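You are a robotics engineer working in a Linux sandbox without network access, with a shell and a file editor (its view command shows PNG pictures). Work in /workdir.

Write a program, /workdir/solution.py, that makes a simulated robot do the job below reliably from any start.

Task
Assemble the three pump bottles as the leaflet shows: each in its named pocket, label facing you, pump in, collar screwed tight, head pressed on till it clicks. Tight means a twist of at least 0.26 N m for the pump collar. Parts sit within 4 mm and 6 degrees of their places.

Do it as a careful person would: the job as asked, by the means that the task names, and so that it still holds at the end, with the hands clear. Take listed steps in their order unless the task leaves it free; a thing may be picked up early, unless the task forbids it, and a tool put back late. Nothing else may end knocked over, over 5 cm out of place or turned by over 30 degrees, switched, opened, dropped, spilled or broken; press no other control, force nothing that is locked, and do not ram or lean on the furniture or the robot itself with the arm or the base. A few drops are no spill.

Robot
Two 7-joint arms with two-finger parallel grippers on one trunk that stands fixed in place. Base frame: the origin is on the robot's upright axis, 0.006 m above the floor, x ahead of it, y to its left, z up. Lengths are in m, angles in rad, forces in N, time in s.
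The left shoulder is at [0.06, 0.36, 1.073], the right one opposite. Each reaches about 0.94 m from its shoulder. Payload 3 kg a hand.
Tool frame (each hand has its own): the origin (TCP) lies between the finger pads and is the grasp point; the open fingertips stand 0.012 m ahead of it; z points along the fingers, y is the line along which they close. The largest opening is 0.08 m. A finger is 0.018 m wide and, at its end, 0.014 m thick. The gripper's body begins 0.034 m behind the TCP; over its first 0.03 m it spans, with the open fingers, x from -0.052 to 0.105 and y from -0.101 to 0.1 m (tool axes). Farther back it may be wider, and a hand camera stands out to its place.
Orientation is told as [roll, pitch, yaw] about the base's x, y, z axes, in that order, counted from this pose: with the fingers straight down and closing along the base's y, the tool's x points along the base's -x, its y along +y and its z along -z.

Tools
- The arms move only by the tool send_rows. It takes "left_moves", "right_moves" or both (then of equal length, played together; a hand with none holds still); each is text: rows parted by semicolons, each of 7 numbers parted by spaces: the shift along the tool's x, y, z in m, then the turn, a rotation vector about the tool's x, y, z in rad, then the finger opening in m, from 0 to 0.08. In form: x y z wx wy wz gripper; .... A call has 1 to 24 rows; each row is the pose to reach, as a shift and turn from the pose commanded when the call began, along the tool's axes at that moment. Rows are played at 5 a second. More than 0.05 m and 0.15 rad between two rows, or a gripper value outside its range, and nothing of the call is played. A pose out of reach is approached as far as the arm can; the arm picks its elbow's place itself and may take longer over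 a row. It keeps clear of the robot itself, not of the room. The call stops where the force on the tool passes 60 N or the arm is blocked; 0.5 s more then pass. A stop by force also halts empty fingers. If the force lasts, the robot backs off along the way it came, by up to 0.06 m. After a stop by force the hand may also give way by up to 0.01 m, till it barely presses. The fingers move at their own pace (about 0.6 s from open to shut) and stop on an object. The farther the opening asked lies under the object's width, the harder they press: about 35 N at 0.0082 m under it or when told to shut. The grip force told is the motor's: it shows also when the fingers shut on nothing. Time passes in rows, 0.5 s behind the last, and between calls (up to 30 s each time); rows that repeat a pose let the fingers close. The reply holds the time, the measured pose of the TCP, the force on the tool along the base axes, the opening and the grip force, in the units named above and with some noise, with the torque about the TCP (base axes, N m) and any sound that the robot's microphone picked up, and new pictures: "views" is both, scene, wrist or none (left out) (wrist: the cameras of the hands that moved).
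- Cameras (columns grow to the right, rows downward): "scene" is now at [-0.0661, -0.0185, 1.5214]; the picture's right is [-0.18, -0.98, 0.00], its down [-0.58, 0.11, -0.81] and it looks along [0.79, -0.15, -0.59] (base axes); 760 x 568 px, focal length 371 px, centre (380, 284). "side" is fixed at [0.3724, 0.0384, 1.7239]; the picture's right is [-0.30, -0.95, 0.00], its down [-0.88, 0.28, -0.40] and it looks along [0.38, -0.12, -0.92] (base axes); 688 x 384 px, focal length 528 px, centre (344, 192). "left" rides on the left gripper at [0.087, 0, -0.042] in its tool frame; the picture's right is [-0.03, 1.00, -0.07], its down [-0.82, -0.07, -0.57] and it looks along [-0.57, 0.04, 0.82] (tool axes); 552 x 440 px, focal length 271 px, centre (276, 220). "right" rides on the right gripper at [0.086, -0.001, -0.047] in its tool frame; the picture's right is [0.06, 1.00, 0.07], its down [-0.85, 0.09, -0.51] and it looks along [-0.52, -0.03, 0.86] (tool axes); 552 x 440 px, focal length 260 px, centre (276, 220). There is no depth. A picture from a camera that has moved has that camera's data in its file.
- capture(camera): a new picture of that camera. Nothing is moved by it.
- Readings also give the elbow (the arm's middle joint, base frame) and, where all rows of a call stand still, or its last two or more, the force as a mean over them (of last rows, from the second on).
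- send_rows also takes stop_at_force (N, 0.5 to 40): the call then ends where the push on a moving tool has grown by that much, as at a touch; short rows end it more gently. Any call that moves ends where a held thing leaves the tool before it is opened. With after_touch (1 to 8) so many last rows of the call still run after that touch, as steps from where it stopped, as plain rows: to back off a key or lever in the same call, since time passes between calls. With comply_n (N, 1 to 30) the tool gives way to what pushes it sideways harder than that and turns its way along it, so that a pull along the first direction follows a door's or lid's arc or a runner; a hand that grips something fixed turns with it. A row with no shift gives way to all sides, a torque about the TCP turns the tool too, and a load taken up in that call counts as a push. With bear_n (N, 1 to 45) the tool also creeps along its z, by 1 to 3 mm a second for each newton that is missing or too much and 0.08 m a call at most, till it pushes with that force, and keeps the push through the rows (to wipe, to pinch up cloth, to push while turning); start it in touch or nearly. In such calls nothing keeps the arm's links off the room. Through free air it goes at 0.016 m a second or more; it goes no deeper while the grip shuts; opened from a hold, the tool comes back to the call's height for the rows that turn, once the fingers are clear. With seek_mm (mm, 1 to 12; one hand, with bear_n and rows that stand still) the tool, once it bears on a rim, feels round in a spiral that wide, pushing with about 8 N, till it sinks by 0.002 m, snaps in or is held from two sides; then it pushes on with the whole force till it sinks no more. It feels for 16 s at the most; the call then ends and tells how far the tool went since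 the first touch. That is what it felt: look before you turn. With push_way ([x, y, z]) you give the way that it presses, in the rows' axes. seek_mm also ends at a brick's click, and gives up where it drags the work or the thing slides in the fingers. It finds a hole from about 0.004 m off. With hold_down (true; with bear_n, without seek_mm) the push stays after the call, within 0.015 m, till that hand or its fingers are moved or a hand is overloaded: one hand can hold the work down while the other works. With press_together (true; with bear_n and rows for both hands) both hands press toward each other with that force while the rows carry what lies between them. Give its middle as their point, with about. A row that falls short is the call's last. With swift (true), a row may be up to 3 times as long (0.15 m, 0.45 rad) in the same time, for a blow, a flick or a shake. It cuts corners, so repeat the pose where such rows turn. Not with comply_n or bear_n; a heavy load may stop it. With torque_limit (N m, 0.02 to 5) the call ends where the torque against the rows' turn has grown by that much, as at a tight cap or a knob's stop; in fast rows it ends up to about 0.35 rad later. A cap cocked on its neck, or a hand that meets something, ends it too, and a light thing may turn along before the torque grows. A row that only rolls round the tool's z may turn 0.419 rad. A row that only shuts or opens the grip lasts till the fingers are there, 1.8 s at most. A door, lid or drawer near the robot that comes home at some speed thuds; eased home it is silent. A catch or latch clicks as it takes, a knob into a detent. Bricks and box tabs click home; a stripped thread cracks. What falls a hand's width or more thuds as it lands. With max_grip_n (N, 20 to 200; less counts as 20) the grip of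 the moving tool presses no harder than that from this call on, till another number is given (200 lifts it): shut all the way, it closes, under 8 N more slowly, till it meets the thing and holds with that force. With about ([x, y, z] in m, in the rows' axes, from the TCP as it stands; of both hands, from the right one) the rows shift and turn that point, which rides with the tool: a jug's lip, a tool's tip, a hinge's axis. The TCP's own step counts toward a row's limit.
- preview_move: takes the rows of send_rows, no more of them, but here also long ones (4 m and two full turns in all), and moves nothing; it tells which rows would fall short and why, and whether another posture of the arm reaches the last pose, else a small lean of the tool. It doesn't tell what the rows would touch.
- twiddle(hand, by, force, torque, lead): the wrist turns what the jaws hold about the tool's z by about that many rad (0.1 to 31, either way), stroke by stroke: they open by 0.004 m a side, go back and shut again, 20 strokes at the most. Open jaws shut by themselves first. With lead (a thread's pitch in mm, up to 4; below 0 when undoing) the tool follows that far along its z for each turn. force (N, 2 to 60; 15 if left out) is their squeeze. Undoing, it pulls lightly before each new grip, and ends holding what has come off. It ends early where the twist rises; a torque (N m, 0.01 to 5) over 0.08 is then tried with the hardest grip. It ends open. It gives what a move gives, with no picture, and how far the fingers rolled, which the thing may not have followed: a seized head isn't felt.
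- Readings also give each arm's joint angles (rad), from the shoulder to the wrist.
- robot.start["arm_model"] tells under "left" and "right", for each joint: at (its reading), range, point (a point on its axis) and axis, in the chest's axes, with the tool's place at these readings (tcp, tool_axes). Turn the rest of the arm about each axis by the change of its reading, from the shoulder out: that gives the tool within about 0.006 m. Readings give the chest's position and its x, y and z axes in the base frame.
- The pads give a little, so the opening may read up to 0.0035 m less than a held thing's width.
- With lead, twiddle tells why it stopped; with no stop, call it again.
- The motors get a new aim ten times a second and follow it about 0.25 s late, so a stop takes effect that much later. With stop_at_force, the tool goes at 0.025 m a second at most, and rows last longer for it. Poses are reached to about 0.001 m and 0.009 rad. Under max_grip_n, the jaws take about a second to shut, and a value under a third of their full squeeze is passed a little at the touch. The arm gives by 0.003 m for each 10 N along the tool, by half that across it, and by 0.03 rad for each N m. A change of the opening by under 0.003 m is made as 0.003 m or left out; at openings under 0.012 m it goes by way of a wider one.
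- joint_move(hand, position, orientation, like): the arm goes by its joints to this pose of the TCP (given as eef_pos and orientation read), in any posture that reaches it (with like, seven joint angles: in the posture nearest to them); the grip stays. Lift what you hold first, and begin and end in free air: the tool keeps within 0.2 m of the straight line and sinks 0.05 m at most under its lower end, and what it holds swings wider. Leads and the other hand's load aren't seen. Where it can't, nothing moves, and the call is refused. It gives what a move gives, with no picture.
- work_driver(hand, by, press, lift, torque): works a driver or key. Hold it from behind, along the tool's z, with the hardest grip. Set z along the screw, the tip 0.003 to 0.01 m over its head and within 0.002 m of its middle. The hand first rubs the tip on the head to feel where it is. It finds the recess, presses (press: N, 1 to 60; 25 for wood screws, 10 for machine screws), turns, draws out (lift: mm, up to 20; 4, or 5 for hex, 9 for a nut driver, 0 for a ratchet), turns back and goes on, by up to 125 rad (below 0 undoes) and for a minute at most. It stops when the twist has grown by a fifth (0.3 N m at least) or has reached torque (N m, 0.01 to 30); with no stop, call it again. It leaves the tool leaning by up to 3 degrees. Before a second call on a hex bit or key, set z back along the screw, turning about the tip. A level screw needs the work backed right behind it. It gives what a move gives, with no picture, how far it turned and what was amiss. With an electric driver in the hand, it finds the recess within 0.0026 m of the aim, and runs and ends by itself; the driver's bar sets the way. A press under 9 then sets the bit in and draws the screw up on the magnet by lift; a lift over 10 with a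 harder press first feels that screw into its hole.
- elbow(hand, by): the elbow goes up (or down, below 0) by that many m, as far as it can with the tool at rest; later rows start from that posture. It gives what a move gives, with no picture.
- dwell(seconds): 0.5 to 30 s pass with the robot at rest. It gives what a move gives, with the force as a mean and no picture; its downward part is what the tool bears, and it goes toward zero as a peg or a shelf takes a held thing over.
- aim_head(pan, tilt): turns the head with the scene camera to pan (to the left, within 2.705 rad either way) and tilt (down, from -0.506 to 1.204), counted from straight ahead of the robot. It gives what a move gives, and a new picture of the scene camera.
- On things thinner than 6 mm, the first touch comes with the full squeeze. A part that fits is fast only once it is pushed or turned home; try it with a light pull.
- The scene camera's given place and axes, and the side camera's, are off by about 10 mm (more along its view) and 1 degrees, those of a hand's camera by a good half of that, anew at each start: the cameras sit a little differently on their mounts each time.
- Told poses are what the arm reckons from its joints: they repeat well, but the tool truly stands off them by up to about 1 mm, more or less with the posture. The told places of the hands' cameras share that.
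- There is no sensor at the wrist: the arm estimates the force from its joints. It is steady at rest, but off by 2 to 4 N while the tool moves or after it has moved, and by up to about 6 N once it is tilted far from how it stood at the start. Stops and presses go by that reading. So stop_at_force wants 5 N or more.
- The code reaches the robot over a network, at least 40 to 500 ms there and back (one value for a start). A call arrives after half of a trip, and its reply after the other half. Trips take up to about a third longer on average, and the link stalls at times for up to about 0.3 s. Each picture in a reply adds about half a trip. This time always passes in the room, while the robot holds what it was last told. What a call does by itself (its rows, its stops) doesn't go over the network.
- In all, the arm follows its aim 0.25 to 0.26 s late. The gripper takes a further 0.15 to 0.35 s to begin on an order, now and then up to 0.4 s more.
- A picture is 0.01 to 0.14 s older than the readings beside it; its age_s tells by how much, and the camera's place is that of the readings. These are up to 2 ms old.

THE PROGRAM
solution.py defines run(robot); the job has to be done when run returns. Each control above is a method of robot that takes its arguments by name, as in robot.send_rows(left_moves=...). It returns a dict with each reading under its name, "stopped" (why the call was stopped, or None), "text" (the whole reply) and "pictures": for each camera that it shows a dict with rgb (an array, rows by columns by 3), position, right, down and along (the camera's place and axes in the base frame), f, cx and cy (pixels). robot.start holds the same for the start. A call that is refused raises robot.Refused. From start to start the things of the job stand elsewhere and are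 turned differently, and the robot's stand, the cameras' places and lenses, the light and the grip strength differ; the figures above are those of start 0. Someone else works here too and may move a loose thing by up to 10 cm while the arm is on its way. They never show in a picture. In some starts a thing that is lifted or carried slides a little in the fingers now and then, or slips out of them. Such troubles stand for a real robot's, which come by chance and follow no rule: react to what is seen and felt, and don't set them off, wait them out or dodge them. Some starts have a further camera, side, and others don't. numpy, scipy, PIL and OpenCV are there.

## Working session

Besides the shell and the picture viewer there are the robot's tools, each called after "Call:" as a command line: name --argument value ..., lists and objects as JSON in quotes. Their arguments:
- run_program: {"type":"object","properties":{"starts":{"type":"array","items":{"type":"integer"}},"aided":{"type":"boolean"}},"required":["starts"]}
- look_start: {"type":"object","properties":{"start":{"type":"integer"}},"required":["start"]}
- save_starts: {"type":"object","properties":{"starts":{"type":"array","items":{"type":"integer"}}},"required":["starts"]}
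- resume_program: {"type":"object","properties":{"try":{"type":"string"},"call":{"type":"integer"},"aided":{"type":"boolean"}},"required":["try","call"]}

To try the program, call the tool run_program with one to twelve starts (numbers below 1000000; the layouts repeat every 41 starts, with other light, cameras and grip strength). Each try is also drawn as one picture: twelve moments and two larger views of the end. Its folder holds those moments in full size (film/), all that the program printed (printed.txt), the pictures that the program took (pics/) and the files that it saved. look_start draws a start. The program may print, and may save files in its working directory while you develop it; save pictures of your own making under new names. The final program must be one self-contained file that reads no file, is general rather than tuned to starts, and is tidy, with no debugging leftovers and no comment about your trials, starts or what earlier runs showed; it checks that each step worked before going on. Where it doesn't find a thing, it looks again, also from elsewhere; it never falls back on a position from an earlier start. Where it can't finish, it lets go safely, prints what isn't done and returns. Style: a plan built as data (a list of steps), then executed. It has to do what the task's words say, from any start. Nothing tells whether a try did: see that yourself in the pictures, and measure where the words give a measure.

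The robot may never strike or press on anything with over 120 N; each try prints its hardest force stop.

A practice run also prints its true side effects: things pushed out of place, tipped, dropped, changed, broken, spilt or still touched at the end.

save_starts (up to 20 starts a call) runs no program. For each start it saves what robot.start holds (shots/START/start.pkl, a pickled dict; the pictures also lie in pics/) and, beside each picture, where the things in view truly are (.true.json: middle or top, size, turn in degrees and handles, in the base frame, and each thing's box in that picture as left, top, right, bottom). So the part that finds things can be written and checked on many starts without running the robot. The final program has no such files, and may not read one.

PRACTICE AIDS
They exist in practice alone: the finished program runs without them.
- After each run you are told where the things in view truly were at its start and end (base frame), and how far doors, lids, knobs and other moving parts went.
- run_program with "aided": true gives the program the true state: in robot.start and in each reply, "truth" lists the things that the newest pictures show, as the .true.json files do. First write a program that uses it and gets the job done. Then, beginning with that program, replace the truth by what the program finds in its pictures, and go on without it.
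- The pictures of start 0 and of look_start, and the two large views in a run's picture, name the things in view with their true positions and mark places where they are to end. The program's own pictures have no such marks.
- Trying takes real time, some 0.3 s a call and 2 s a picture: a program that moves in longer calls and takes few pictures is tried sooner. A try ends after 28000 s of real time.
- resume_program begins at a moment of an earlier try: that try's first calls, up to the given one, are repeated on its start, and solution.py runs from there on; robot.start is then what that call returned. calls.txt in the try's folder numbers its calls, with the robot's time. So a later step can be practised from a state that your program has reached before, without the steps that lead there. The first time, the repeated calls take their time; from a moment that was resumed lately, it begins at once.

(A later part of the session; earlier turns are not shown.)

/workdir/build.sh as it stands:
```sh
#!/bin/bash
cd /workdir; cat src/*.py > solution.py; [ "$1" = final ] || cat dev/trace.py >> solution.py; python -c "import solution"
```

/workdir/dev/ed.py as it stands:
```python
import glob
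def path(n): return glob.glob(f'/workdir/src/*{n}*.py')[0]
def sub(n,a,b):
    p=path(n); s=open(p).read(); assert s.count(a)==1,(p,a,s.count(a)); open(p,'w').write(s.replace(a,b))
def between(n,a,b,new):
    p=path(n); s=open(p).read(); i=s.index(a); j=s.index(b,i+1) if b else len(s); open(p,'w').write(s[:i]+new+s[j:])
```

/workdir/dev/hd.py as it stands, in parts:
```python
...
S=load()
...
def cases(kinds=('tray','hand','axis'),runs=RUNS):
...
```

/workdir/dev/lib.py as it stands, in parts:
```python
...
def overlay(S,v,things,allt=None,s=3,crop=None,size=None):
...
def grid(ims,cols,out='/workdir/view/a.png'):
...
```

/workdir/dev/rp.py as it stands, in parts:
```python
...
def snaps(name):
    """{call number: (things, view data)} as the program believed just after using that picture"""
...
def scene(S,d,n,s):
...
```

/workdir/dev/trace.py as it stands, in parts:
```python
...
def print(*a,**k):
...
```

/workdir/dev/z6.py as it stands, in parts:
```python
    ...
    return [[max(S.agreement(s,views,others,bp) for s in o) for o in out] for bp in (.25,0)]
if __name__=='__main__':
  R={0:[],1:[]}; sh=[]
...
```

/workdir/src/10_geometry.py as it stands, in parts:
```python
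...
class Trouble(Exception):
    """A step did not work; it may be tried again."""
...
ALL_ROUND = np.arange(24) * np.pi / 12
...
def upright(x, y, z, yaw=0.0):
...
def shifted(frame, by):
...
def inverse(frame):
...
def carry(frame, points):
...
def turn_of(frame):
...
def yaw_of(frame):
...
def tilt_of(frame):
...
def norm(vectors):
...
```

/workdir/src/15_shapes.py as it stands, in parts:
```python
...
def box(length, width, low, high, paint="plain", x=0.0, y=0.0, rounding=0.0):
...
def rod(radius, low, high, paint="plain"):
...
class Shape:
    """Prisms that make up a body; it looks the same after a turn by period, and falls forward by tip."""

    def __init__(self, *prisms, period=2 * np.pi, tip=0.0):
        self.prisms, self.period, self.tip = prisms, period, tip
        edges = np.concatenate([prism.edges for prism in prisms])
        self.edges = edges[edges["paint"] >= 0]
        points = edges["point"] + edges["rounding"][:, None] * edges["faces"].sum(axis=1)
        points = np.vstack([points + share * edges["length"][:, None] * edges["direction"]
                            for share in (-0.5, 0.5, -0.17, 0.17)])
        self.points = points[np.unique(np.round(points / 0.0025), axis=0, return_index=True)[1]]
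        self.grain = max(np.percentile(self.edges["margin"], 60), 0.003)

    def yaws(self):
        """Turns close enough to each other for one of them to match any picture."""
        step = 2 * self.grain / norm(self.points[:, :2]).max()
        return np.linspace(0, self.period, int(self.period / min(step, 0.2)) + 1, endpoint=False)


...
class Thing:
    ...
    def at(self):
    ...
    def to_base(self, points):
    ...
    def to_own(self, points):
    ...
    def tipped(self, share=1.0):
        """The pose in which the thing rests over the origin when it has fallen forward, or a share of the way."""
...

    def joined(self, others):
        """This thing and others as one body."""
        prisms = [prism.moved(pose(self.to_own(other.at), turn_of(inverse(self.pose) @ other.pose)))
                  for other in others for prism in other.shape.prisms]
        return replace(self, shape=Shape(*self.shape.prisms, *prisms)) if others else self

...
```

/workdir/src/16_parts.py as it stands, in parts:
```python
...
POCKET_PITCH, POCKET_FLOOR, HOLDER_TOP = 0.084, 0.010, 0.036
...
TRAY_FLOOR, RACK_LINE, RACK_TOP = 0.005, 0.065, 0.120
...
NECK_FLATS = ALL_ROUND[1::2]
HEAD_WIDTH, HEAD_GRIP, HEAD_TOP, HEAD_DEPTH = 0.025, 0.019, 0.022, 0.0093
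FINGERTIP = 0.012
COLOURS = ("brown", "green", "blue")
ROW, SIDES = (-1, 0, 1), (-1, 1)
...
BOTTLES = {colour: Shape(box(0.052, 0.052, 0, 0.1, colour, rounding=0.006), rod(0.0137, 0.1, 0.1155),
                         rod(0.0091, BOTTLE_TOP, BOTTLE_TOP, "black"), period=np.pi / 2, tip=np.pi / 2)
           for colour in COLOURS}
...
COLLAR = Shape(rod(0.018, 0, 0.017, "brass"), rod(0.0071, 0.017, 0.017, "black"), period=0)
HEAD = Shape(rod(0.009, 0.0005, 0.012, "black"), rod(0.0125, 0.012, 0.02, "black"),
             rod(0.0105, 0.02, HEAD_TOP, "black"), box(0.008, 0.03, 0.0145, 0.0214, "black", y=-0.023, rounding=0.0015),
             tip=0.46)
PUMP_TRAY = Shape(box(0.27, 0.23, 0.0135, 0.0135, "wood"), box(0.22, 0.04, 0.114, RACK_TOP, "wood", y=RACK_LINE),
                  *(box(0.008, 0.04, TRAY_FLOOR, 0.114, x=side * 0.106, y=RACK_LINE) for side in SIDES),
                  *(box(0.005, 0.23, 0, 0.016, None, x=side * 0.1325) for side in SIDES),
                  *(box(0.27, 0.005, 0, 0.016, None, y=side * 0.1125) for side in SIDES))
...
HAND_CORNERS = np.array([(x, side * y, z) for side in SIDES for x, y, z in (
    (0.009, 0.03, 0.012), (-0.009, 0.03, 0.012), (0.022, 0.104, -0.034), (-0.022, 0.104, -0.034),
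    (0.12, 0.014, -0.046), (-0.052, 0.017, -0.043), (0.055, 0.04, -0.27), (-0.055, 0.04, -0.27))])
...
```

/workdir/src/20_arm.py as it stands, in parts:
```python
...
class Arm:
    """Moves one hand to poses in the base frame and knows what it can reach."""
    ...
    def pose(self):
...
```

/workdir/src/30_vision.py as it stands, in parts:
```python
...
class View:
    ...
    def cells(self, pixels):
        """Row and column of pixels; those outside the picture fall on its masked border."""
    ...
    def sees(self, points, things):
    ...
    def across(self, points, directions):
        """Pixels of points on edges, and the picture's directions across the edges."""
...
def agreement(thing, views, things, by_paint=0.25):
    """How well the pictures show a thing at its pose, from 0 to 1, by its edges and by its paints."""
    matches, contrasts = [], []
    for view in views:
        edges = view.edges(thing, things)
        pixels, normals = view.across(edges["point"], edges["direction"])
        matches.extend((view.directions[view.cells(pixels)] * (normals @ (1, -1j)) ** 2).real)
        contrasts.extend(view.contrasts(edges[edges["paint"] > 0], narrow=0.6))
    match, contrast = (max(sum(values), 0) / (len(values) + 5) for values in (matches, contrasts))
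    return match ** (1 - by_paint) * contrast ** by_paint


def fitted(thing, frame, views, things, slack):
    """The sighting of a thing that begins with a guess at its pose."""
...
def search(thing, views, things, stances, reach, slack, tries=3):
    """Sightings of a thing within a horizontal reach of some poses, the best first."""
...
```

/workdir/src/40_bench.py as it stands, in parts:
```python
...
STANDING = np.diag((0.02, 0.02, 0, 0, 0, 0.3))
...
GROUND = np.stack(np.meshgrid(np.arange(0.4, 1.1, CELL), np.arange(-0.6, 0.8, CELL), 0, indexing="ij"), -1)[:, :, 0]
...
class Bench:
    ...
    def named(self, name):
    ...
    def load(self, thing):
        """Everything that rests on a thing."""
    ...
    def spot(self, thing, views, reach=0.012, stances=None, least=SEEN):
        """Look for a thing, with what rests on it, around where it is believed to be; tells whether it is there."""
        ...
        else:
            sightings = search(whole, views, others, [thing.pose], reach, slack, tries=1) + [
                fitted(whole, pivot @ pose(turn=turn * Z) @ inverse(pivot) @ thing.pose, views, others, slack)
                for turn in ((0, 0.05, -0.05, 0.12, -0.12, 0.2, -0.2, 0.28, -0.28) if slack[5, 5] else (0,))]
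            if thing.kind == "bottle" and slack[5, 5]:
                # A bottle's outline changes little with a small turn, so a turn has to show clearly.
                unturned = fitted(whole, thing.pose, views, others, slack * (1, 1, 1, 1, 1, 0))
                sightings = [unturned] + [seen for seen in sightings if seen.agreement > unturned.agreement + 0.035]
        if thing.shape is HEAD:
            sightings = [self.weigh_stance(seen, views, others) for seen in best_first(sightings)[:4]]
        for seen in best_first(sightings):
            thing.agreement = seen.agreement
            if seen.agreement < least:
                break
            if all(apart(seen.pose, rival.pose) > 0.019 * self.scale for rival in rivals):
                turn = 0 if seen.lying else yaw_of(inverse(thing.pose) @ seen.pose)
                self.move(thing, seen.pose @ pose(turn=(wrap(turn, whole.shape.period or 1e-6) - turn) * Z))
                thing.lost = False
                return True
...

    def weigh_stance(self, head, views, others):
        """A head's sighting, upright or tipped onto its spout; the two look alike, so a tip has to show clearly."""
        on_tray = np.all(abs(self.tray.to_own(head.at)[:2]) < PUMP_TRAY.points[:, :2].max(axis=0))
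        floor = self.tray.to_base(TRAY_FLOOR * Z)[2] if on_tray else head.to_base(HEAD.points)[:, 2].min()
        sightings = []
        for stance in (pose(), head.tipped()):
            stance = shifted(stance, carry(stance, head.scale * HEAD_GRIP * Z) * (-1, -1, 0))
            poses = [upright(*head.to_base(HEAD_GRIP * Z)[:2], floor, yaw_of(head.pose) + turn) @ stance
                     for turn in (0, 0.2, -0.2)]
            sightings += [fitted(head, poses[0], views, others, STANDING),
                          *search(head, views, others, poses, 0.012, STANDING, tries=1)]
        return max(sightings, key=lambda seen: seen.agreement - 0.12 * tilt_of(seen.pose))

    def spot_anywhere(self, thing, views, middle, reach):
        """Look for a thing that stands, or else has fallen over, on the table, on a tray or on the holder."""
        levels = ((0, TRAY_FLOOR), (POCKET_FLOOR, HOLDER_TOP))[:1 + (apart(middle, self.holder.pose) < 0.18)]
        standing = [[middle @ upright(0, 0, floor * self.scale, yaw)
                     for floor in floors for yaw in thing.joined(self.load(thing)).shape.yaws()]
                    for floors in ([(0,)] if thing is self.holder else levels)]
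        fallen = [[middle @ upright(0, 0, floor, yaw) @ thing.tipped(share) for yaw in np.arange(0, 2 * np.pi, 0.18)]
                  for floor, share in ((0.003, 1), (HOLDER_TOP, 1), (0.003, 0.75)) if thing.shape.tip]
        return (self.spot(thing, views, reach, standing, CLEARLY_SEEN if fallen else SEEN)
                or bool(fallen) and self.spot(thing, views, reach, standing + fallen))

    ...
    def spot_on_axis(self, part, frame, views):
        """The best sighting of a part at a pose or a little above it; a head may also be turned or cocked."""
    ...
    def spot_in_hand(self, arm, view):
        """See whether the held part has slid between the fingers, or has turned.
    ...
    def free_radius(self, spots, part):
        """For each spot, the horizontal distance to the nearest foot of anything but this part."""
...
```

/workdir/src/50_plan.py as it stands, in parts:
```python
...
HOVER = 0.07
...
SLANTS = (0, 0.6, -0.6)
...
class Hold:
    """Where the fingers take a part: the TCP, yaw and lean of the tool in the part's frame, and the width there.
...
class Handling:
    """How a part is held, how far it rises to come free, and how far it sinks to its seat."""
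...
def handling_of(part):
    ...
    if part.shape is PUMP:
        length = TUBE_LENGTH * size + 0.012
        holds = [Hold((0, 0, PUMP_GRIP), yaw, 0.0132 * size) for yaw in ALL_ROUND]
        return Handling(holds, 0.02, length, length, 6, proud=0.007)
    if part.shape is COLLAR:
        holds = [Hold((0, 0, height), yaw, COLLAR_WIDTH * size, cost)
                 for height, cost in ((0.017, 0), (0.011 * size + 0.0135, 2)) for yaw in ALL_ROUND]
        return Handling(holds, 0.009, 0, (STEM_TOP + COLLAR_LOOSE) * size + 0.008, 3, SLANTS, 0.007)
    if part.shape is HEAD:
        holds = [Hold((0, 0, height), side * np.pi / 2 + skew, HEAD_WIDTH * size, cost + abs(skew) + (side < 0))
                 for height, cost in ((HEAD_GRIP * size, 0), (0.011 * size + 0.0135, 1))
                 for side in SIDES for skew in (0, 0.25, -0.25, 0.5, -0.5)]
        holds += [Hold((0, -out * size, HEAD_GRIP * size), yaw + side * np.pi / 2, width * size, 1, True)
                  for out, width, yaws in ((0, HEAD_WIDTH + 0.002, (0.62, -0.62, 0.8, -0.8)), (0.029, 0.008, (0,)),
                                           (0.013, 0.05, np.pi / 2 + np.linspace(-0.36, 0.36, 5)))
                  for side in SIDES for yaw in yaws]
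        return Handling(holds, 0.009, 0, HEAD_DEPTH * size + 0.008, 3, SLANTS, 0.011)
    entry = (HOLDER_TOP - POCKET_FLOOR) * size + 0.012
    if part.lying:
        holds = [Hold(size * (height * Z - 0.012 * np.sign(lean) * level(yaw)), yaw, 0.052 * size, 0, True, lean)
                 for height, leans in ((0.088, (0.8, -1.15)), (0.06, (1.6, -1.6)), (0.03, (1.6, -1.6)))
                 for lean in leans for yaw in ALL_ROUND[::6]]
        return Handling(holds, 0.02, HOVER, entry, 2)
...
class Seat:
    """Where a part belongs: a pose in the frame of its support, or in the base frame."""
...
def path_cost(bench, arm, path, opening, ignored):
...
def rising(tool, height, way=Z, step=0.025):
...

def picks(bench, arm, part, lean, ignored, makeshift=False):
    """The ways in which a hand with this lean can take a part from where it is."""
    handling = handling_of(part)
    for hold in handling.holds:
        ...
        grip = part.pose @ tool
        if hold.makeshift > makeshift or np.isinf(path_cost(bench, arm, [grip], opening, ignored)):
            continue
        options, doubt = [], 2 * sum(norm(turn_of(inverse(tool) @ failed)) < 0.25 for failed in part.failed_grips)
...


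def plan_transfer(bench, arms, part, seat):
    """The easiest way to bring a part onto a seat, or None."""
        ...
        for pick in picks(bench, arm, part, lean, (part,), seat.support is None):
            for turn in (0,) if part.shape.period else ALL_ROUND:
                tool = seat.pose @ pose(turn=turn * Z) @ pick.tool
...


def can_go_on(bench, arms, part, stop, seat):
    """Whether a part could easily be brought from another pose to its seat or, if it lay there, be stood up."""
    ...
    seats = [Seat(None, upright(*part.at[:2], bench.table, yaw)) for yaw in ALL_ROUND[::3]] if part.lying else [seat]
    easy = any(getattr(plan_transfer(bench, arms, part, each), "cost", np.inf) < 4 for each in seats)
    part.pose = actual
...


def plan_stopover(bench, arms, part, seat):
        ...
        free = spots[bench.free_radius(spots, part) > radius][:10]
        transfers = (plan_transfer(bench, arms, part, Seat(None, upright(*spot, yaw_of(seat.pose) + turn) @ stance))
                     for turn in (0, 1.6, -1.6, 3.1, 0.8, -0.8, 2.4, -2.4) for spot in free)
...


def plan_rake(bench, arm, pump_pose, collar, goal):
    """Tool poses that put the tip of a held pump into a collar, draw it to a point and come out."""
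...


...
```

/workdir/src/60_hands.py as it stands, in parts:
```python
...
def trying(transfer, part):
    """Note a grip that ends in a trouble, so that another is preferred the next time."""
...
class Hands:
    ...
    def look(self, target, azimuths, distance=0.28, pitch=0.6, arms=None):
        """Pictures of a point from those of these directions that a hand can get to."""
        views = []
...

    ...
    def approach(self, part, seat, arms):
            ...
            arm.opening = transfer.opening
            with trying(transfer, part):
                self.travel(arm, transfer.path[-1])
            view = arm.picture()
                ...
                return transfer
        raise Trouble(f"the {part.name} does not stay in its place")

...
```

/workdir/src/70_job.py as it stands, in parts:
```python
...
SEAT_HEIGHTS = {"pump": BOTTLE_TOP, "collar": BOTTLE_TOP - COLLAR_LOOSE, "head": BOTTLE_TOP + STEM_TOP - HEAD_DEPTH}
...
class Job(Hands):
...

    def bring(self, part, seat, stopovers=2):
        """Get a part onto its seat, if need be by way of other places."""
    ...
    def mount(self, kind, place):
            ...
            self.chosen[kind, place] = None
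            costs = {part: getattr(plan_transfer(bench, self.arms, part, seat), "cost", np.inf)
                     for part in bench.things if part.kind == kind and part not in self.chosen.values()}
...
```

```bash
cd /workdir/dev && python - <<'E'
from ed import *
sub('16','''HEAD = Shape(rod(0.009, 0.0005, 0.012, "black"), rod(0.0125, 0.012, 0.02, "black"),
             rod(0.0105, 0.02, HEAD_TOP, "black"), box(0.008, 0.03, 0.0145, 0.0214, "black", y=-0.023, rounding=0.0015),
             tip=0.46)''','''HEAD = Shape(rod(0.009, 0.0005, 0.012, "black"), rod(0.0125, 0.012, 0.0208, "black"), rod(0.011, HEAD_TOP, HEAD_TOP),
             box(0.008, 0.026, 0.0142, 0.0212, "black", y=-0.025, rounding=0.0015), tip=0.46)''')
E
cat > z8.py <<'E'
from z4 import *
old=S.agreement
def mk(floor):
  def agreement(thing, views, things, by_paint=0.25):
    matches, contrasts = [], []
    for view in views:
        edges = view.edges(thing, things)
        pixels, normals = view.across(edges["point"], edges["direction"])
        matches.extend((view.directions[view.cells(pixels)] * (normals @ (1, -1j)) ** 2).real)
        contrasts.extend(view.contrasts(edges[edges["paint"] > 0], narrow=0.6))
    match, contrast = (max(sum(values), 0) / (len(values) + 5) for values in (matches, contrasts))
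    return match ** (1 - by_paint) * max(contrast,floor) ** by_paint
  return agreement
A={0:old,.2:mk(.2),.35:mk(.35)}
R={a:dict(axis=[],none=[],hand=[]) for a in A}
for kind,tag,B,h,v in cases(('hand','axis')):
    p0=h.pose
    for a,f in A.items():
        S.agreement=f
        if kind=='axis':
            s=B.spot_on_axis(h,p0,[v]); R[a]['axis'].append((tag,s.agreement,(s.at-p0[:3,3])[2]*1e3,np.degrees(S.yaw_of(S.inverse(p0)@s.pose))))
            for b in B.things:
                if b.kind=='bottle' and not any(t.kind=='head' for t in B.load(b)):
                    fr=b.pose@S.pose(B.scale*S.SEAT_HEIGHTS['head']*S.Z)
                    if v.sees(fr[None,:3,3]+.02*S.Z,[]).all(): R[a]['none'].append((tag,B.spot_on_axis(S.replace(h,name='x head'),fr,[v]).agreement)); break
        else:
            h.pose=p0; v.arm.held=h; B.spot_in_hand(v.arm,v); d=S.inverse(p0)@h.pose; R[a]['hand'].append((tag,h.agreement,S.norm(d[:3,3])*1e3,np.degrees(S.norm(S.turn_of(d))))); h.pose=p0
for a in A:
    r=R[a]; print(a,'axis low',[(t,round(x,2)) for t,x,*_ in r['axis'] if x<.5],'odd',[(t,round(z),round(y)) for t,x,z,y in r['axis'] if abs(z)>2 or abs(y)>3])
    print('  none',len(r['none']),np.sort([x for _,x in r['none']])[-6:].round(2)); print('  hand low',[(t,round(x,2)) for t,x,*_ in r['hand'] if x<.42],'odd',[(t,round(z),round(y)) for t,x,z,y in r['hand'] if z>2 or y>3])
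E
OMP_NUM_THREADS=1 python z8.py | sed 's/np.float64//g; s/[()'"'"']//g'
```

```text
0 axis low [299:695, 0.48, 299:699, 0.47, 299:703, 0.45, 303:533, 0.26, 303:537, 0.29, 303:541, 0.31, 304:858, 0.47, 304:862, 0.48, 304:866, 0.48] odd [265:525, 0, -3, 266:537, 5, 0, 268:498, 7, 0, 289:506, 8, -1, 294:504, 2, -3, 298:598, 2, 0, 299:695, 1, 16, 299:699, 1, 19, 299:703, 1, -19, 303:533, 0, -29, 303:537, 0, -17, 303:541, 0, -11, 304:873, -2, -29, 306:560, 7, -2, 311:612, 0, 3]
  none 123 [0.24 0.24 0.26 0.26 0.28 0.29]
  hand low [289:521, 0.36, 294:546, 0.21, 297:663, 0.42, 299:686, 0.32, 304:724, 0.26, 304:801, 0.27] odd [296:497, 6, 0, 306:483, 1, 5, 306:485, 1, 4]
0.2 axis low [299:699, 0.5, 303:533, 0.49] odd [265:525, 0, -3, 266:537, 5, 0, 268:498, 7, 0, 289:506, 8, -1, 294:504, 2, -3, 298:598, 2, 0, 299:695, 1, 3, 299:699, 1, 4, 299:703, 1, 4, 304:873, -2, -29, 306:560, 7, -2, 311:612, 0, 3]
  none 123 [0.28 0.29 0.31 0.32 0.33 0.34]
  hand low [289:521, 0.41, 294:546, 0.33, 304:724, 0.38, 304:801, 0.37] odd [296:497, 6, 0, 306:483, 1, 5, 306:485, 1, 6]
0.35 axis low [] odd [265:525, 0, -3, 266:537, 5, 0, 268:498, 7, 0, 289:506, 8, -1, 294:504, 2, -3, 298:598, 2, 0, 299:695, 1, 3, 299:699, 1, 4, 299:703, 1, 4, 304:873, -2, -29, 306:560, 7, -2, 311:612, 0, 3]
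  none 123 [0.32 0.33 0.35 0.37 0.38 0.39]
  hand low [294:546, 0.38] odd [296:497, 6, 0, 306:483, 1, 5, 306:485, 1, 6]
```

```bash
cd /workdir && cat src/10_geometry.py | sed -n '1,200p' | grep -v '^$' | head -110; grep -n "tipped\|\.tip\b\|lying" src/*.py | cut -c1-130
```

```text
"""Assemble three pump bottles in a stone holder.
The holder is set down with its name plates toward the robot. Then, as on the leaflet, come the
bottles, the pumps, the collars and the heads. Everything is found with the hand cameras, by
fitting the outlines of the parts to the pictures. Lengths are in m, angles in rad.
"""
import contextlib
import copy
import functools
import itertools
from dataclasses import dataclass, field, replace
import cv2
import numpy as np
from scipy import linalg, ndimage
from scipy.spatial.distance import cdist
from scipy.spatial.transform import Rotation
class Trouble(Exception):
    """A step did not work; it may be tried again."""
class OutOfReach(Trouble):
    """No hand can take a part from where it is."""
# ---------------------------------------------------------------- poses (4 x 4 matrices)
X, Y, Z = np.eye(3)
ALL_ROUND = np.arange(24) * np.pi / 12
def pose(at=(0, 0, 0), turn=(0, 0, 0)):
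    """The pose with this origin and this rotation vector."""
    result = np.eye(4)
    result[:3, :3] = cv2.Rodrigues(np.asarray(turn, float))[0]
    result[:3, 3] = at
    return result
def upright(x, y, z, yaw=0.0):
    return pose((x, y, z), yaw * Z)
def shifted(frame, by):
    return pose(by) @ frame
def inverse(frame):
    return np.linalg.inv(frame)
def carry(frame, points):
    return np.asarray(points) @ frame[:3, :3].T + frame[:3, 3]
def turn_of(frame):
    return Rotation.from_matrix(frame[:3, :3]).as_rotvec()
def yaw_of(frame):
    return np.arctan2(frame[1, 0] - frame[0, 1], frame[0, 0] + frame[1, 1])
def tilt_of(frame):
    return np.arccos(np.clip(frame[2, 2], -1, 1))
def apart(first, second):
    """Horizontal distance of two poses."""
    return np.hypot(*(first[:2, 3] - second[:2, 3]))
def wrap(angle, period=2 * np.pi):
    return (angle + period / 2) % period - period / 2
def norm(vectors):
    return np.linalg.norm(vectors, axis=-1)
def unit(vectors):
    return vectors / np.maximum(norm(vectors), 1e-9)[..., None]
def dot(first, second):
    return np.sum(first * second, axis=-1)
def level(angle):
    """Horizontal unit vectors."""
    return np.stack([np.cos(angle), np.sin(angle), np.zeros_like(angle)], axis=-1)
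def angle_between(first, second):
    return np.arctan2(norm(np.cross(first, second)), dot(first, second))
def swing(start, end):
    """The shortest rotation vector from one direction to another."""
    return unit(np.cross(start, end)) * angle_between(start, end)
FINGERS_DOWN = pose(turn=np.pi * Y)
def tool_pose(at, yaw=0.0, lean=0.0):
    """Fingers down at a point; a positive lean lowers the camera's side of the hand."""
    return pose(at, yaw * Z) @ pose(turn=-lean * Y) @ FINGERS_DOWN
src/15_shapes.py:69:        self.prisms, self.period, self.tip = prisms, period, tip
src/15_shapes.py:105:    def lying(self):
src/15_shapes.py:114:    def tipped(self, share=1.0):
src/15_shapes.py:116:        turn = share * self.shape.tip * X
src/40_bench.py:206:                turn = 0 if seen.lying else yaw_of(inverse(thing.pose) @ seen.pose)
src/40_bench.py:213:        """A head's sighting, upright or tipped onto its spout; the two look alike, so a tip has to show clear
src/40_bench.py:217:        for stance in (pose(), head.tipped()):
src/40_bench.py:231:        fallen = [[middle @ upright(0, 0, floor, yaw) @ thing.tipped(share) for yaw in np.arange(0, 2 * np.pi,
src/40_bench.py:232:                  for floor, share in ((0.003, 1), (HOLDER_TOP, 1), (0.003, 0.75)) if thing.shape.tip]
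src/50_plan.py:64:    if part.lying:
src/50_plan.py:166:    seats = [Seat(None, upright(*part.at[:2], bench.table, yaw)) for yaw in ALL_ROUND[::3]] if part.lying else 
src/50_plan.py:178:    for stance, radius in [(pose(), 0.044), (part.tipped(), 0.075)][:1 + part.lying]:
src/60_hands.py:82:        if thing.kind in ("holder", "bottle") and not bench.load(thing) and not thing.lying:
src/70_job.py:95:            stop = stopovers and part.shape.tip and plan_stopover(self.bench, self.arms, part, seat)
src/70_job.py:98:            was_lying = part.lying
src/70_job.py:101:            part.lost = was_lying
```

```bash
cd /workdir/dev && python - <<'E'
from ed import *
sub('30','''    return match ** (1 - by_paint) * contrast ** by_paint''','''    if thing.shape is HEAD:
        contrast = max(contrast, 0.23)  # Its gloss can make it lighter than a dark background.
    return match ** (1 - by_paint) * contrast ** by_paint''')
sub('15','''it looks the same after a turn by period, and falls forward by tip."""''','''it looks the same after a turn by period, and can rest turned by its falls."""''')
sub('15','period=2 * np.pi, tip=0.0)','period=2 * np.pi, falls=())')
sub('15','self.prisms, self.period, self.tip = prisms, period, tip','self.prisms, self.period, self.falls = prisms, period, falls')
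between('15','    def tipped(self','    def joined(','''    def fallen(self, turn):
        """The pose in which the thing, turned so, touches the ground over the origin."""
        points = self.scale * carry(pose(turn=turn), self.shape.points)
        return pose(-np.append(points[:, :2].mean(axis=0), points[:, 2].min()), turn)

    def stances(self, below=np.inf):
        """The poses in which the thing can rest with less than this tilt, the upright one first."""
        return [stance for stance in (pose(), *map(self.fallen, self.shape.falls)) if tilt_of(stance) < below]

''')
sub('16','period=np.pi / 2, tip=np.pi / 2)','period=np.pi / 2, falls=[np.pi / 2 * X])')
sub('16','HEAD_WIDTH, HEAD_GRIP, HEAD_TOP, HEAD_DEPTH = 0.025, 0.019, 0.022, 0.0093\n','HEAD_WIDTH, HEAD_LENGTH, HEAD_GRIP, HEAD_TOP, HEAD_DEPTH = 0.025, 0.05, 0.019, 0.022, 0.0093\nSKIRT_WIDTH, SPOUT_DROOP = 0.018, 0.22\n')
between('16','HEAD = Shape(','PUMP_TRAY =','''HEAD = Shape(rod(SKIRT_WIDTH / 2, 0.0005, 0.012, "black"), rod(HEAD_WIDTH / 2, 0.012, 0.0208, "black"),
             rod(0.011, HEAD_TOP, HEAD_TOP), box(0.008, 0.026, 0.0142, 0.0212, "black", y=-0.025, rounding=0.0015),
             falls=[0.46 * X, *(turn_of(pose(turn=SPOUT_DROOP * X) @ pose(turn=side * np.pi / 2 * Y))
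                                for side in SIDES), np.pi * Y])
''')
between('40','    def weigh_stance(','    def spot_anywhere(','''    def weigh_stance(self, head, views, others):
        """A head's sighting in the stance that fits best; they look alike, so a fallen one has to show clearly."""
        on_tray = np.all(abs(self.tray.to_own(head.at)[:2]) < PUMP_TRAY.points[:, :2].max(axis=0))
        floor = self.tray.to_base(TRAY_FLOOR * Z)[2] if on_tray else head.to_base(HEAD.points)[:, 2].min()
        heading, sightings = np.arctan2(-head.pose[0, 1], head.pose[1, 1]), []
        for stance in head.stances():
            stance = shifted(stance, carry(stance, head.scale * HEAD_GRIP * Z) * (-1, -1, 0))
            poses = [upright(*head.to_base(HEAD_GRIP * Z)[:2], floor, heading + turn) @ stance
                     for turn in (0, 0.2, -0.2)]
            sightings += [fitted(head, poses[0], views, others, STANDING),
                          *search(head, views, others, poses, 0.012, STANDING, tries=1)]
        return max(sightings, key=lambda seen: seen.agreement - 0.05 * (tilt_of(seen.pose) > 0.1))

''')
sub('40','''        fallen = [[middle @ upright(0, 0, floor, yaw) @ thing.tipped(share) for yaw in np.arange(0, 2 * np.pi, 0.18)]
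                  for floor, share in ((0.003, 1), (HOLDER_TOP, 1), (0.003, 0.75)) if thing.shape.tip]''','''        fallen = [[middle @ upright(0, 0, floor, yaw) @ thing.fallen(share * fall) for yaw in np.arange(35) * 0.18]
                  for floor, share in ((0.003, 1), (HOLDER_TOP, 1), (0.003, 0.75)) for fall in thing.shape.falls[:1]]''')
sub('50','''    if part.shape is HEAD:
        holds = [Hold((0, 0, height), side''','''    if part.shape is HEAD and part.lying:
        above = 0.0168 - HEAD_WIDTH * size / 2
        holds = [Hold(carry(pose(turn=side * SPOUT_DROOP * Z), (side * above, -out * size, height * size)),
                      side * SPOUT_DROOP + np.pi * (side * lean > 0), width * size, 0, True, lean)
                 for out, height, width, leans in ((0.013, HEAD_GRIP, HEAD_LENGTH, (0.72, -1.15)),
                                                   (0, 0.001, SKIRT_WIDTH, (1.6, -1.6)),
                                                   (0, -0.0045, SKIRT_WIDTH, (2.2, -2.65, np.pi)))
                 for lean in leans for side in SIDES]
        return Handling(holds, 0.01, 0, 0.02, 2, SLANTS, 0.011)
    if part.shape is HEAD:
        holds = [Hold((0, 0, height), side''')
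sub('50','(0.013, 0.05, np.pi / 2','(0.013, HEAD_LENGTH, np.pi / 2')
sub('50','''def picks(bench''','''def stays_above(tool, part, frame):
    """Whether a hand with this grip, told in a part's frame, stays above the foot of the part in that pose."""
    foot = carry(frame, part.scale * part.shape.points)[:, 2].min()
    return carry(frame @ tool, HAND_CORNERS)[:, 2].min() > foot + 0.0005


def leeway(part):
    """The poses against its seat in which a part may be let go; a head that is rolled over falls the last bit."""
    if not part.shape.period:
        return [pose(turn=turn * Z) for turn in ALL_ROUND]
    rolls = (0, 0.2, -0.2, 0.33, -0.33) if part.shape is HEAD and part.lying else (0,)
    return [pose(HEAD_TOP / 2 * Z, roll * Y) @ pose(-HEAD_TOP / 2 * Z) for roll in rolls]


def picks(bench''')
sub('50','''        if hold.makeshift > makeshift or np.isinf(path_cost(bench, arm, [grip], opening, ignored)):
''','''        if (hold.makeshift > makeshift or not stays_above(tool, part, part.pose)
                or np.isinf(path_cost(bench, arm, [grip], opening, ignored))):
''')
between('50','            for turn in (0,) if part.shape.period else ALL_ROUND:','def plan_rake(','''            for play in (play for play in leeway(part) if stays_above(pick.tool, part, seat.pose @ play)):
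                tool = seat.pose @ play @ pick.tool
                key = arm, tuple(np.round(tool, 4).flat)
                if key not in place_costs:
                    path = rising(tool, handling.entry if seat.support else 2 * HOVER)
                    place_costs[key] = path_cost(bench, arm, path, pick.opening, ignored) + 3 * tilt_of(play)
                if pick.cost + place_costs[key] < (best.cost if best else np.inf):
                    best = replace(pick, cost=pick.cost + place_costs[key], seat=Seat(seat.support, seat.offset @ play))
    return best


def can_go_on(bench, arms, part, stop, seat):
    """Whether a part could easily be brought from another pose to its seat or, if it lay there, be righted more."""
    actual, part.pose = part.pose, stop
    seats = [seat]
    if part.lying:
        seats = [Seat(None, upright(*part.at[:2], bench.table + TRAY_FLOOR, yaw) @ stance)
                 for stance in part.stances(tilt_of(stop) - 1.2) for yaw in ALL_ROUND[::3]]
    easy = any(getattr(plan_transfer(bench, arms, part, each), "cost", np.inf) < 4 for each in seats)
    part.pose = actual
    return easy


def plan_stopover(bench, arms, part, seat):
    """A free spot on the table or on a tray where a part can be set down and taken anew, or None."""
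    spots = np.vstack([GROUND[::12, ::12][bench.room[::12, ::12] > 0.045] + bench.table * Z, bench.bottle_spots,
                       bench.tray.to_base([(x, -0.06, TRAY_FLOOR) for x in np.linspace(-0.07, 0.07, 5)])])
    handiness = norm(spots - part.at) + spots[:, 0] - np.minimum(norm(spots - bench.holder.at), 0.25)
    spots = spots[np.argsort(handiness)]
    for stance in part.stances(tilt_of(part.pose) * part.lying + 0.4):
        free = spots[bench.free_radius(spots, part) > (0.075 if tilt_of(stance) else 0.044)][:10]
        transfers = (plan_transfer(bench, arms, part, Seat(None, upright(*spot, yaw_of(seat.pose) + turn) @ stance))
                     for turn in (0, 1.6, -1.6, 3.1, 0.8, -0.8, 2.4, -2.4) for spot in free)
        useful = (each for each in transfers if each and can_go_on(bench, arms, part, each.seat.pose, seat))
        best = min(itertools.islice(useful, 5), key=lambda transfer: transfer.cost, default=None)
        if best:
            return best.seat
    return None


''')
between('50','        transfers = (plan_transfer(bench, arms, part, Seat(None, upright(*spot','def plan_rake(','''        stops = (Seat(None, upright(*spot, yaw_of(seat.pose) + turn) @ stance)
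                 for turn in (0, 1.6, -1.6, 3.1, 0.8, -0.8, 2.4, -2.4) for spot in free)
        options = ((transfer_cost(bench, arms, part, stop), stop) for stop in stops)
        useful = ((cost, stop) for cost, stop in options
                  if np.isfinite(cost) and can_go_on(bench, arms, part, stop.pose, seat))
        _, best = min(itertools.islice(useful, 5), key=lambda option: option[0], default=(np.inf, None))
        if best:
            return best
    return None


''')
sub('50','''def can_go_on(''','''def transfer_cost(bench, arms, part, seat):
    return getattr(plan_transfer(bench, arms, part, seat), "cost", np.inf)


def can_go_on(''')
sub('50','''any(getattr(plan_transfer(bench, arms, part, each), "cost", np.inf) < 4 for each in seats)''','''any(transfer_cost(bench, arms, part, each) < 4 for each in seats)''')
sub('70','''getattr(plan_transfer(bench, self.arms, part, seat), "cost", np.inf)''','transfer_cost(bench, self.arms, part, seat)')
sub('70','part.shape.tip','part.shape.falls'); sub('70','stopovers=2','stopovers=3')
sub('60','''        raise Trouble(f"the {part.name} does not stay in its place")''','''        with trying(transfer, part):
            raise Trouble(f"the {part.name} does not stay in its place")''')
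E
cd .. && ./build.sh && python dev/lint.py; cat dev/exlib.py; cat dev/y4.py; cat dev/mk.py
```

```text
lines 2040 long []
unused ['run']
[1421]

def _arms(robot):
    _T.f=_sys.stdout; R=_Proxy(robot); st=dict(robot.start); st['pictures']=dict(st.get('pictures',{}))
    for s in('left','right'):
        r=robot.capture(camera=s); st['pictures'].update(r['pictures'])
    st.update({k:v for k,v in robot.dwell(seconds=.5).items() if k!='pictures'})
    st.setdefault('arm_model',_MODEL); R.start=st
    A=Arm(R,'left'),Arm(R,'right')
    for a in A:
        if a.reading('finger_force')>5: a.opening=0.
    return A
def _tr(arm,names=('head','dip','collar'),near=.06):
    r=arm.robot.r.capture(camera=arm.side)
    for x in r['truth']:
        if any(n in x['name'] for n in names) and norm((x['centre']-arm.pose[:3,3])[:2])<near:
            _print('    T',x['name'][:11],np.round(x['centre'],4),x['yaw'],x['tilt'])
_MODEL= {'left': {'at': [0.11938, -0.10821, 0.46845, 2.23769, 0.05725, 1.0006, 0.55467], 'range': [[-2.86234, 2.86234], [-1.72788, 1.72788], [-2.86234, 2.86234], [0.10472, 3.03687], [-2.86234, 2.86234], [-0.57596, 3.12414], [-3.64774, 2.07694]], 'point': [[0.06, 0.36, 0.0], [0.06, 0.36, 0.0], [0.0261, 0.3641, 0.3142], [0.0943, 0.3184, 0.3221], [0.4046, 0.1208, 0.1844], [0.4046, 0.1208, 0.1844], [0.4795, 0.0745, 0.0775]], 'axis': [[0.0, 0.0, -1.0], [0.119, 0.9929, 0.0], [0.1073, -0.0129, -0.9941], [0.5519, 0.8325, 0.0488], [-0.7162, 0.4431, 0.5392], [0.5265, 0.8502, 0.0007], [-0.0009, -0.0002, 1.0]], 'slides': [False, False, False, False, False, False, False], 'tcp': [0.4796, 0.0745, -0.0225], 'tool_axes': [[-1.0, -0.0002, -0.0009], [-0.0002, 1.0, 0.0002], [0.0009, 0.0002, -1.0]]}, 'right': {'at': [-0.06126, -0.41783, 0.00279, 2.57349, 0.00087, 0.98594, -0.05986], 'range':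 [[-2.86234, 2.86234], [-1.72788, 1.72788], [-2.86234, 2.86234], [0.10472, 3.03687], [-2.86234, 2.86234], [-0.57596, 3.12414], [-3.64774, 2.07694]], 'point': [[0.06, -0.36, 0.0], [0.06, -0.36, 0.0], [-0.068, -0.3521, 0.2888], [0.0073, -0.3565, 0.3223], [0.3724, -0.3782, 0.1791], [0.3724, -0.3782, 0.1791], [0.4602, -0.3834, 0.0721]], 'axis': [[0.0, 0.0, 1.0], [0.0612, 0.9981, 0.0], [-0.405, 0.0248, 0.914], [0.0587, 0.9983, -0.0011], [0.8324, -0.0495, -0.552], [0.0591, 0.9983, -0.0004], [0.0, -0.0004, -1.0]], 'slides': [False, False, False, False, False, False, False], 'tcp': [0.4602, -0.3835, -0.0279], 'tool_axes': [[-1.0, -0.0007, 0.0], [-0.0007, 1.0, -0.0004], [0.0, -0.0004, -1.0]]}}
def run(robot):
    A=_arms(robot); arm=min(A,key=lambda a:a.pose[2,3]); _print(robot.start['text'][:900])
    _tr(arm)
import sys,rp
for a in sys.argv[1:]: rp.snaps(a)
```

Call:
run_program --starts '[329]' --aided true

```text
start 329: the program ran to its end; ended at 776 s after 456 calls; force stops 0; side effects: none; picture: runs/073_start329/film.png
truly, at the start (base frame, m): stone bottle holder middle [0.823, 0.039, 0.75], turned -158.0 degrees; brown shampoo bottle middle [0.75, 0.302, 0.793], turned 54.0 degrees; pump with dip tube middle [0.781, -0.196, 0.813], turned -52.0 degrees; green conditioner bottle middle [0.73, 0.439, 0.793], turned -168.0 degrees; pump with dip tube middle [0.785, -0.267, 0.813], turned -177.0 degrees; blue body wash bottle middle [0.832, 0.433, 0.793], turned 129.0 degrees; pump with dip tube middle [0.789, -0.338, 0.813], turned -153.0 degrees; pump collar middle [0.729, -0.21, 0.746], turned 161.0 degrees; pump head middle [0.629, -0.204, 0.748], turned -89.0 degrees; pump collar middle [0.705, -0.267, 0.746], turned 128.0 degrees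; pump head middle [0.643, -0.29, 0.748], turned -10.0 degrees; pump collar middle [0.719, -0.335, 0.746], turned -145.0 degrees; pump head middle [0.67, -0.359, 0.748], turned -72.0 degrees; pump tray middle [0.724, -0.271, 0.79], turned -87.0 degrees
truly, at the end (base frame, m): stone bottle holder middle [0.661, 0.04, 0.75], turned -94.0 degrees; brown shampoo bottle middle [0.666, 0.12, 0.797], turned -93.0 degrees; pump with dip tube middle [0.656, -0.039, 0.818], turned -33.0 degrees; green conditioner bottle middle [0.661, 0.04, 0.797], turned -94.0 degrees; pump with dip tube middle [0.666, 0.12, 0.818], turned -140.0 degrees; blue body wash bottle middle [0.656, -0.039, 0.797], turned -94.0 degrees; pump with dip tube middle [0.661, 0.04, 0.818], turned -117.0 degrees; pump collar middle [0.656, -0.039, 0.849], turned -102.0 degrees; pump head middle [0.654, 0.12, 0.888], turned -93.0 degrees; pump collar middle [0.666, 0.12, 0.849], turned -111.0 degrees; pump head middle [0.644, -0.038, 0.888], turned -93.0 degrees; pump collar middle [0.661, 0.04, 0.849], turned -11.0 degrees; pump head middle [0.649, 0.041, 0.888], turned -92.0 degrees
The three bottles are assembled.
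clock 775.9 calls 456 cpu 79
```

```bash
cd /workdir/dev && grep -n "slip\|== STEP 17" ../runs/073_start329/trace.txt | cut -c1-150; cat > z9.py <<'E'
from hd import *
import time
d,sn=rp.snaps('073_start329')
s=next(x for n,x in sn.items() if x['held'] and 'head' in x['held'] and sum(t[0].endswith('head') and t[3]=='pump tray' for t in x['things'])==1)
def v329(n,w):
    f=f'/workdir/runs/070_start329/pics/{n}_right'
    return rp.scene(S,d,0,dict(s,pic=dict(json.load(open(f+'.json')),file=f+'.png'),width=w,held=None))
def rep(tag,ok,h): print(tag,ok,h.name,'%.2f'%h.agreement,h.to_base((0,-.01275,.011)),'up',h.pose[2,:3].round(1),'%.0fs'%(time.time()-t0),flush=True)
if __name__=='__main__':
    B=v329(454,.033)[0]; h=B.named(s['held']); o=next(t for t in B.things if t.kind=='head' and t.rests_on is B.tray); h.lost=True; ims=[]; t0=time.time()
    def pic(v): ims.append(cv2.resize(overlay(S,v,[h,o],B.things,s=2,crop=(h.at+o.at)/2,size=(330,330)),(330,330)))
    V=[v329(n,.08)[1] for n in(463,465)]; rep('far',B.spot_anywhere(h,V,S.upright(.66,-.33,B.table),.18),h)
    v=v329(468,.06)[1]; rep(468,B.spot(h,[v]),h); rep(468,B.spot(o,[v]),o); pic(v)
    pickle.dump({t.name:t.pose for t in (h,o)},open('/tmp/p1.pkl','wb'))
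    v=v329(475,.033)[1]; rep(475,B.spot(h,[v]),h);  p=o.pose; rep(475,B.spot(o,[v]),o); pic(v); o.pose=p; o.lost=True
    V=[v329(n,.08)[1] for n in(477,479)]; rep('far',B.spot_anywhere(o,V,S.upright(.66,-.3,B.table),.18),o)
    for n in(482,484): v=v329(n,.033)[1]; rep(n,B.spot(o,[v]),o); pic(v)
    pickle.dump({t.name:t.pose for t in (h,o)},open('/tmp/p2.pkl','wb'))
    grid(ims,4)
E
python z9.py
```

```text
555:== STEP 17 put the middle head on after call 394
far True second head 0.65 [ 0.645  -0.3148  0.7483] up [-0.  0. -1.] 8s
468 True second head 0.64 [ 0.6435 -0.3184  0.7483] up [0. 0. 1.] 9s
468 True first head 0.75 [ 0.6417 -0.2892  0.7483] up [0. 0. 1.] 10s
475 True second head 0.74 [ 0.6454 -0.3138  0.7483] up [-0. -0. -1.] 11s
475 False first head 0.41 [ 0.6417 -0.2892  0.7483] up [0. 0. 1.] 12s
far True first head 0.57 [ 0.6508 -0.2771  0.7483] up [0. 0. 1.] 35s
482 True first head 0.73 [ 0.6546 -0.2734  0.7471] up [-1.   0.2  0. ] 36s
484 True first head 0.68 [ 0.6541 -0.2732  0.7471] up [-1.   0.2  0. ] 37s
```

View /workdir/view/a.png

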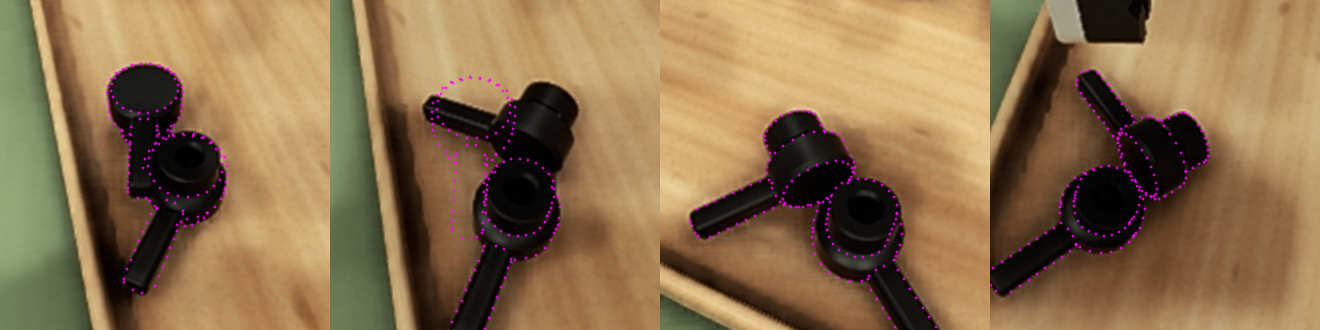

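```bash
cd /workdir/dev && cat > z10.py <<'E'
from z9 import *
def per(B,head,views):
    others=[t for t in B.things if t is not head and not t.lost]; floor=B.tray.to_base(S.TRAY_FLOOR*S.Z)[2]; out=[]
    for stance in head.stances():
        stance=S.shifted(stance,S.carry(stance,head.scale*S.HEAD_GRIP*S.Z)*(-1,-1,0))
        poses=[S.upright(*head.to_base(S.HEAD_GRIP*S.Z)[:2],floor,np.arctan2(-head.pose[0,1],head.pose[1,1])+turn)@stance for turn in (0,.2,-.2)]
        out.append(max(x.agreement for x in[S.fitted(head,poses[0],views,others,S.STANDING),*S.search(head,views,others,poses,.012,S.STANDING,tries=1)]))
    return np.round(out,2)
H0=S.HEAD
M={'now':H0,'bore':S.Shape(*H0.prisms,S.rod(.0044,.0005,.0005),falls=H0.falls),'bore+rim':S.Shape(*H0.prisms,S.rod(.0044,.0005,.0005),S.rod(.009,0,0),falls=H0.falls)}
def use(sh,B):
    S.HEAD=sh
    for t in B.things:
        if t.kind=='head': t.shape=sh
if __name__=='__main__':
  P1,P2=(pickle.load(open(f'/tmp/p{i}.pkl','rb')) for i in(1,2))
  for name,ns in (('second head',(463,465)),('second head',(468,)),('second head',(475,)),('second head',(477,479)),('second head',(482,)),('second head',(484,)),('first head',(475,)),('first head',(477,479)),('first head',(482,)),('first head',(484,))):
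    V=[v329(n,.08 if len(ns)>1 else .04)[1] for n in ns]; B=v329(454,.033)[0]
    for k,p in P2.items(): B.named(k).pose=p
    if ns[0]<470: B.named('first head').pose=P1['first head']
    o=[]
    for m in M.values(): use(m,B); o.append(per(B,B.named(name),V))
    print(name,ns,*o)
  R={m:[] for m in M}
  for kind,tag,B,h,v in cases(('tray',),RUNS[::2]):
    for m in M: use(M[m],B); R[m].append(per(B,h,[v]))
  for m,r in R.items(): r=np.array(r); print(m,len(r),r.mean(0).round(2),'least margins',(r[:,:1]-r).min(0).round(2))
E
OMP_NUM_THREADS=1 python z10.py
```

```text
second head (463, 465) [0.53 0.57 0.4  0.39 0.63] [0.53 0.57 0.42 0.38 0.68] [0.53 0.59 0.48 0.37 0.7 ]
second head (468,) [0.62 0.58 0.22 0.33 0.64] [0.62 0.58 0.37 0.33 0.67] [0.63 0.59 0.41 0.35 0.66]
second head (475,) [0.64 0.63 0.39 0.31 0.75] [0.64 0.63 0.39 0.31 0.74] [0.63 0.6  0.43 0.28 0.75]
second head (477, 479) [0.52 0.59 0.45 0.37 0.62] [0.52 0.59 0.44 0.42 0.65] [0.54 0.59 0.47 0.4  0.65]
second head (482,) [0.66 0.64 0.41 0.44 0.71] [0.66 0.64 0.41 0.42 0.7 ] [0.68 0.51 0.43 0.41 0.7 ]
second head (484,) [0.66 0.7  0.37 0.44 0.72] [0.66 0.7  0.46 0.44 0.69] [0.66 0.7  0.54 0.46 0.71]
first head (475,) [0.36 0.45 0.53 0.72 0.58] [0.36 0.45 0.53 0.72 0.39] [0.49 0.4  0.46 0.76 0.39]
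first head (477, 479) [0.54 0.61 0.41 0.57 0.59] [0.54 0.61 0.37 0.57 0.53] [0.56 0.61 0.33 0.61 0.47]
first head (482,) [0.41 0.51 0.63 0.73 0.49] [0.41 0.51 0.63 0.73 0.35] [0.4  0.56 0.62 0.76 0.31]
first head (484,) [0.52 0.43 0.54 0.68 0.54] [0.52 0.43 0.54 0.68 0.38] [0.53 0.41 0.55 0.71 0.35]
now 54 [0.76 0.58 0.38 0.39 0.54] least margins [0.   0.05 0.25 0.24 0.14]
bore 54 [0.76 0.58 0.41 0.41 0.44] least margins [0.   0.05 0.25 0.22 0.22]
bore+rim 54 [0.76 0.58 0.44 0.44 0.39] least margins [0.   0.05 0.26 0.16 0.28]
```

```bash
cd /workdir/dev && cat > z11.py <<'E'
from z10 import *
R=[];sh=[]
for a in RUNS:
    d,sn=rp.snaps(a); ks=sorted(sn)
    s=next(x for n,x in sn.items() if x['side']=='right' and n>40)
    V=[]
    for n in ks[:2]: B,v=rp.scene(S,d,0,dict(s,pic=sn[n]['pic'],width=.08,held=None)); V.append(v)
    use(M['bore+rim'],B)
    for h in B.things:
        if h.kind=='head': R.append(per(B,h,V))
r=np.array(R); print(len(r),r.mean(0).round(2),'least margins',np.sort(r[:,:1]-r,0)[[0,1,2,5]].round(2))
for kind,tag,B,h,v in cases(('tray',),RUNS[::2]):
    p=[]
    for m in('now','bore+rim'): use(M[m],B); p.append(S.fitted(h,h.pose,[v],B.things,S.STANDING).at)
    sh.append((p[1]-p[0])@v.tool[:3,:2]*1e3)
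print(np.mean(sh,0),np.std(sh,0))
E
OMP_NUM_THREADS=1 python z11.py
```

```text
105 [0.76 0.61 0.47 0.46 0.49] least margins [[0.   0.01 0.16 0.18 0.17]
 [0.   0.03 0.18 0.19 0.18]
 [0.   0.03 0.2  0.2  0.18]
 [0.   0.05 0.21 0.22 0.19]]
[ 0.0446 -0.0058] [0.097  0.0615]
```

```bash
cd /workdir/dev && python - <<'E'
from ed import *
sub('16','''             rod(0.011, HEAD_TOP, HEAD_TOP), box(0.008, 0.026, 0.0142, 0.0212, "black", y=-0.025, rounding=0.0015),
''','''             box(0.008, 0.026, 0.0142, 0.0212, "black", y=-0.025, rounding=0.0015),
             rod(0.011, HEAD_TOP, HEAD_TOP), rod(SKIRT_WIDTH / 2, 0, 0), rod(0.0044, 0.0005, 0.0005),
''')
sub('40','''they look alike, so a fallen one has to show clearly."""''','''a mere tip onto the spout has to show clearly."""''')
sub('40','seen.agreement - 0.05 * (tilt_of(seen.pose) > 0.1))','seen.agreement + (0.04 if seen.lying else -0.11 * tilt_of(seen.pose)))')
E
cat > z12.py <<'E'
from z9 import *
import z9
class R: start=pickle.load(open(d+'/log.pkl','rb'))[0]
A=S.Arm(R,'left'),S.Arm(R,'right')
def chain(B,h):
    seat=S.Seat(B.named('green bottle'),S.pose(B.scale*S.SEAT_HEIGHTS['head']*S.Z))
    for i in range(4):
        t=time.time()
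        if S.plan_transfer(B,A,h,seat): print('   on'); return
        stop=S.plan_stopover(B,A,h,seat)
        if not stop: print('   none %.0fs'%(time.time()-t)); return
        tr=S.plan_transfer(B,A,h,stop); f=lambda p:S.tilt_of(p@tr.tool@S.FINGERS_DOWN)
        print('   %s cost %.1f w %.3f leans %.2f %.2f to'%(tr.arm.side,tr.cost,tr.width,f(h.pose),f(tr.seat.pose)),stop.pose[:3,3].round(2),'tilt %.2f>%.2f %.0fs'%(S.tilt_of(tr.seat.pose),S.tilt_of(stop.pose),time.time()-t),flush=True)
        h.pose=stop.pose
if __name__=='__main__':
  for i,name in((1,'second head'),(2,'first head')):
    B=v329(454,.033)[0]
    for k,p in pickle.load(open(f'/tmp/p{i}.pkl','rb')).items(): B.named(k).pose=p
    print(name); chain(B,B.named(name))
E
OMP_NUM_THREADS=1 timeout 560 python z12.py
```

```text
second head
   none 32s
first head
   none 33s
```

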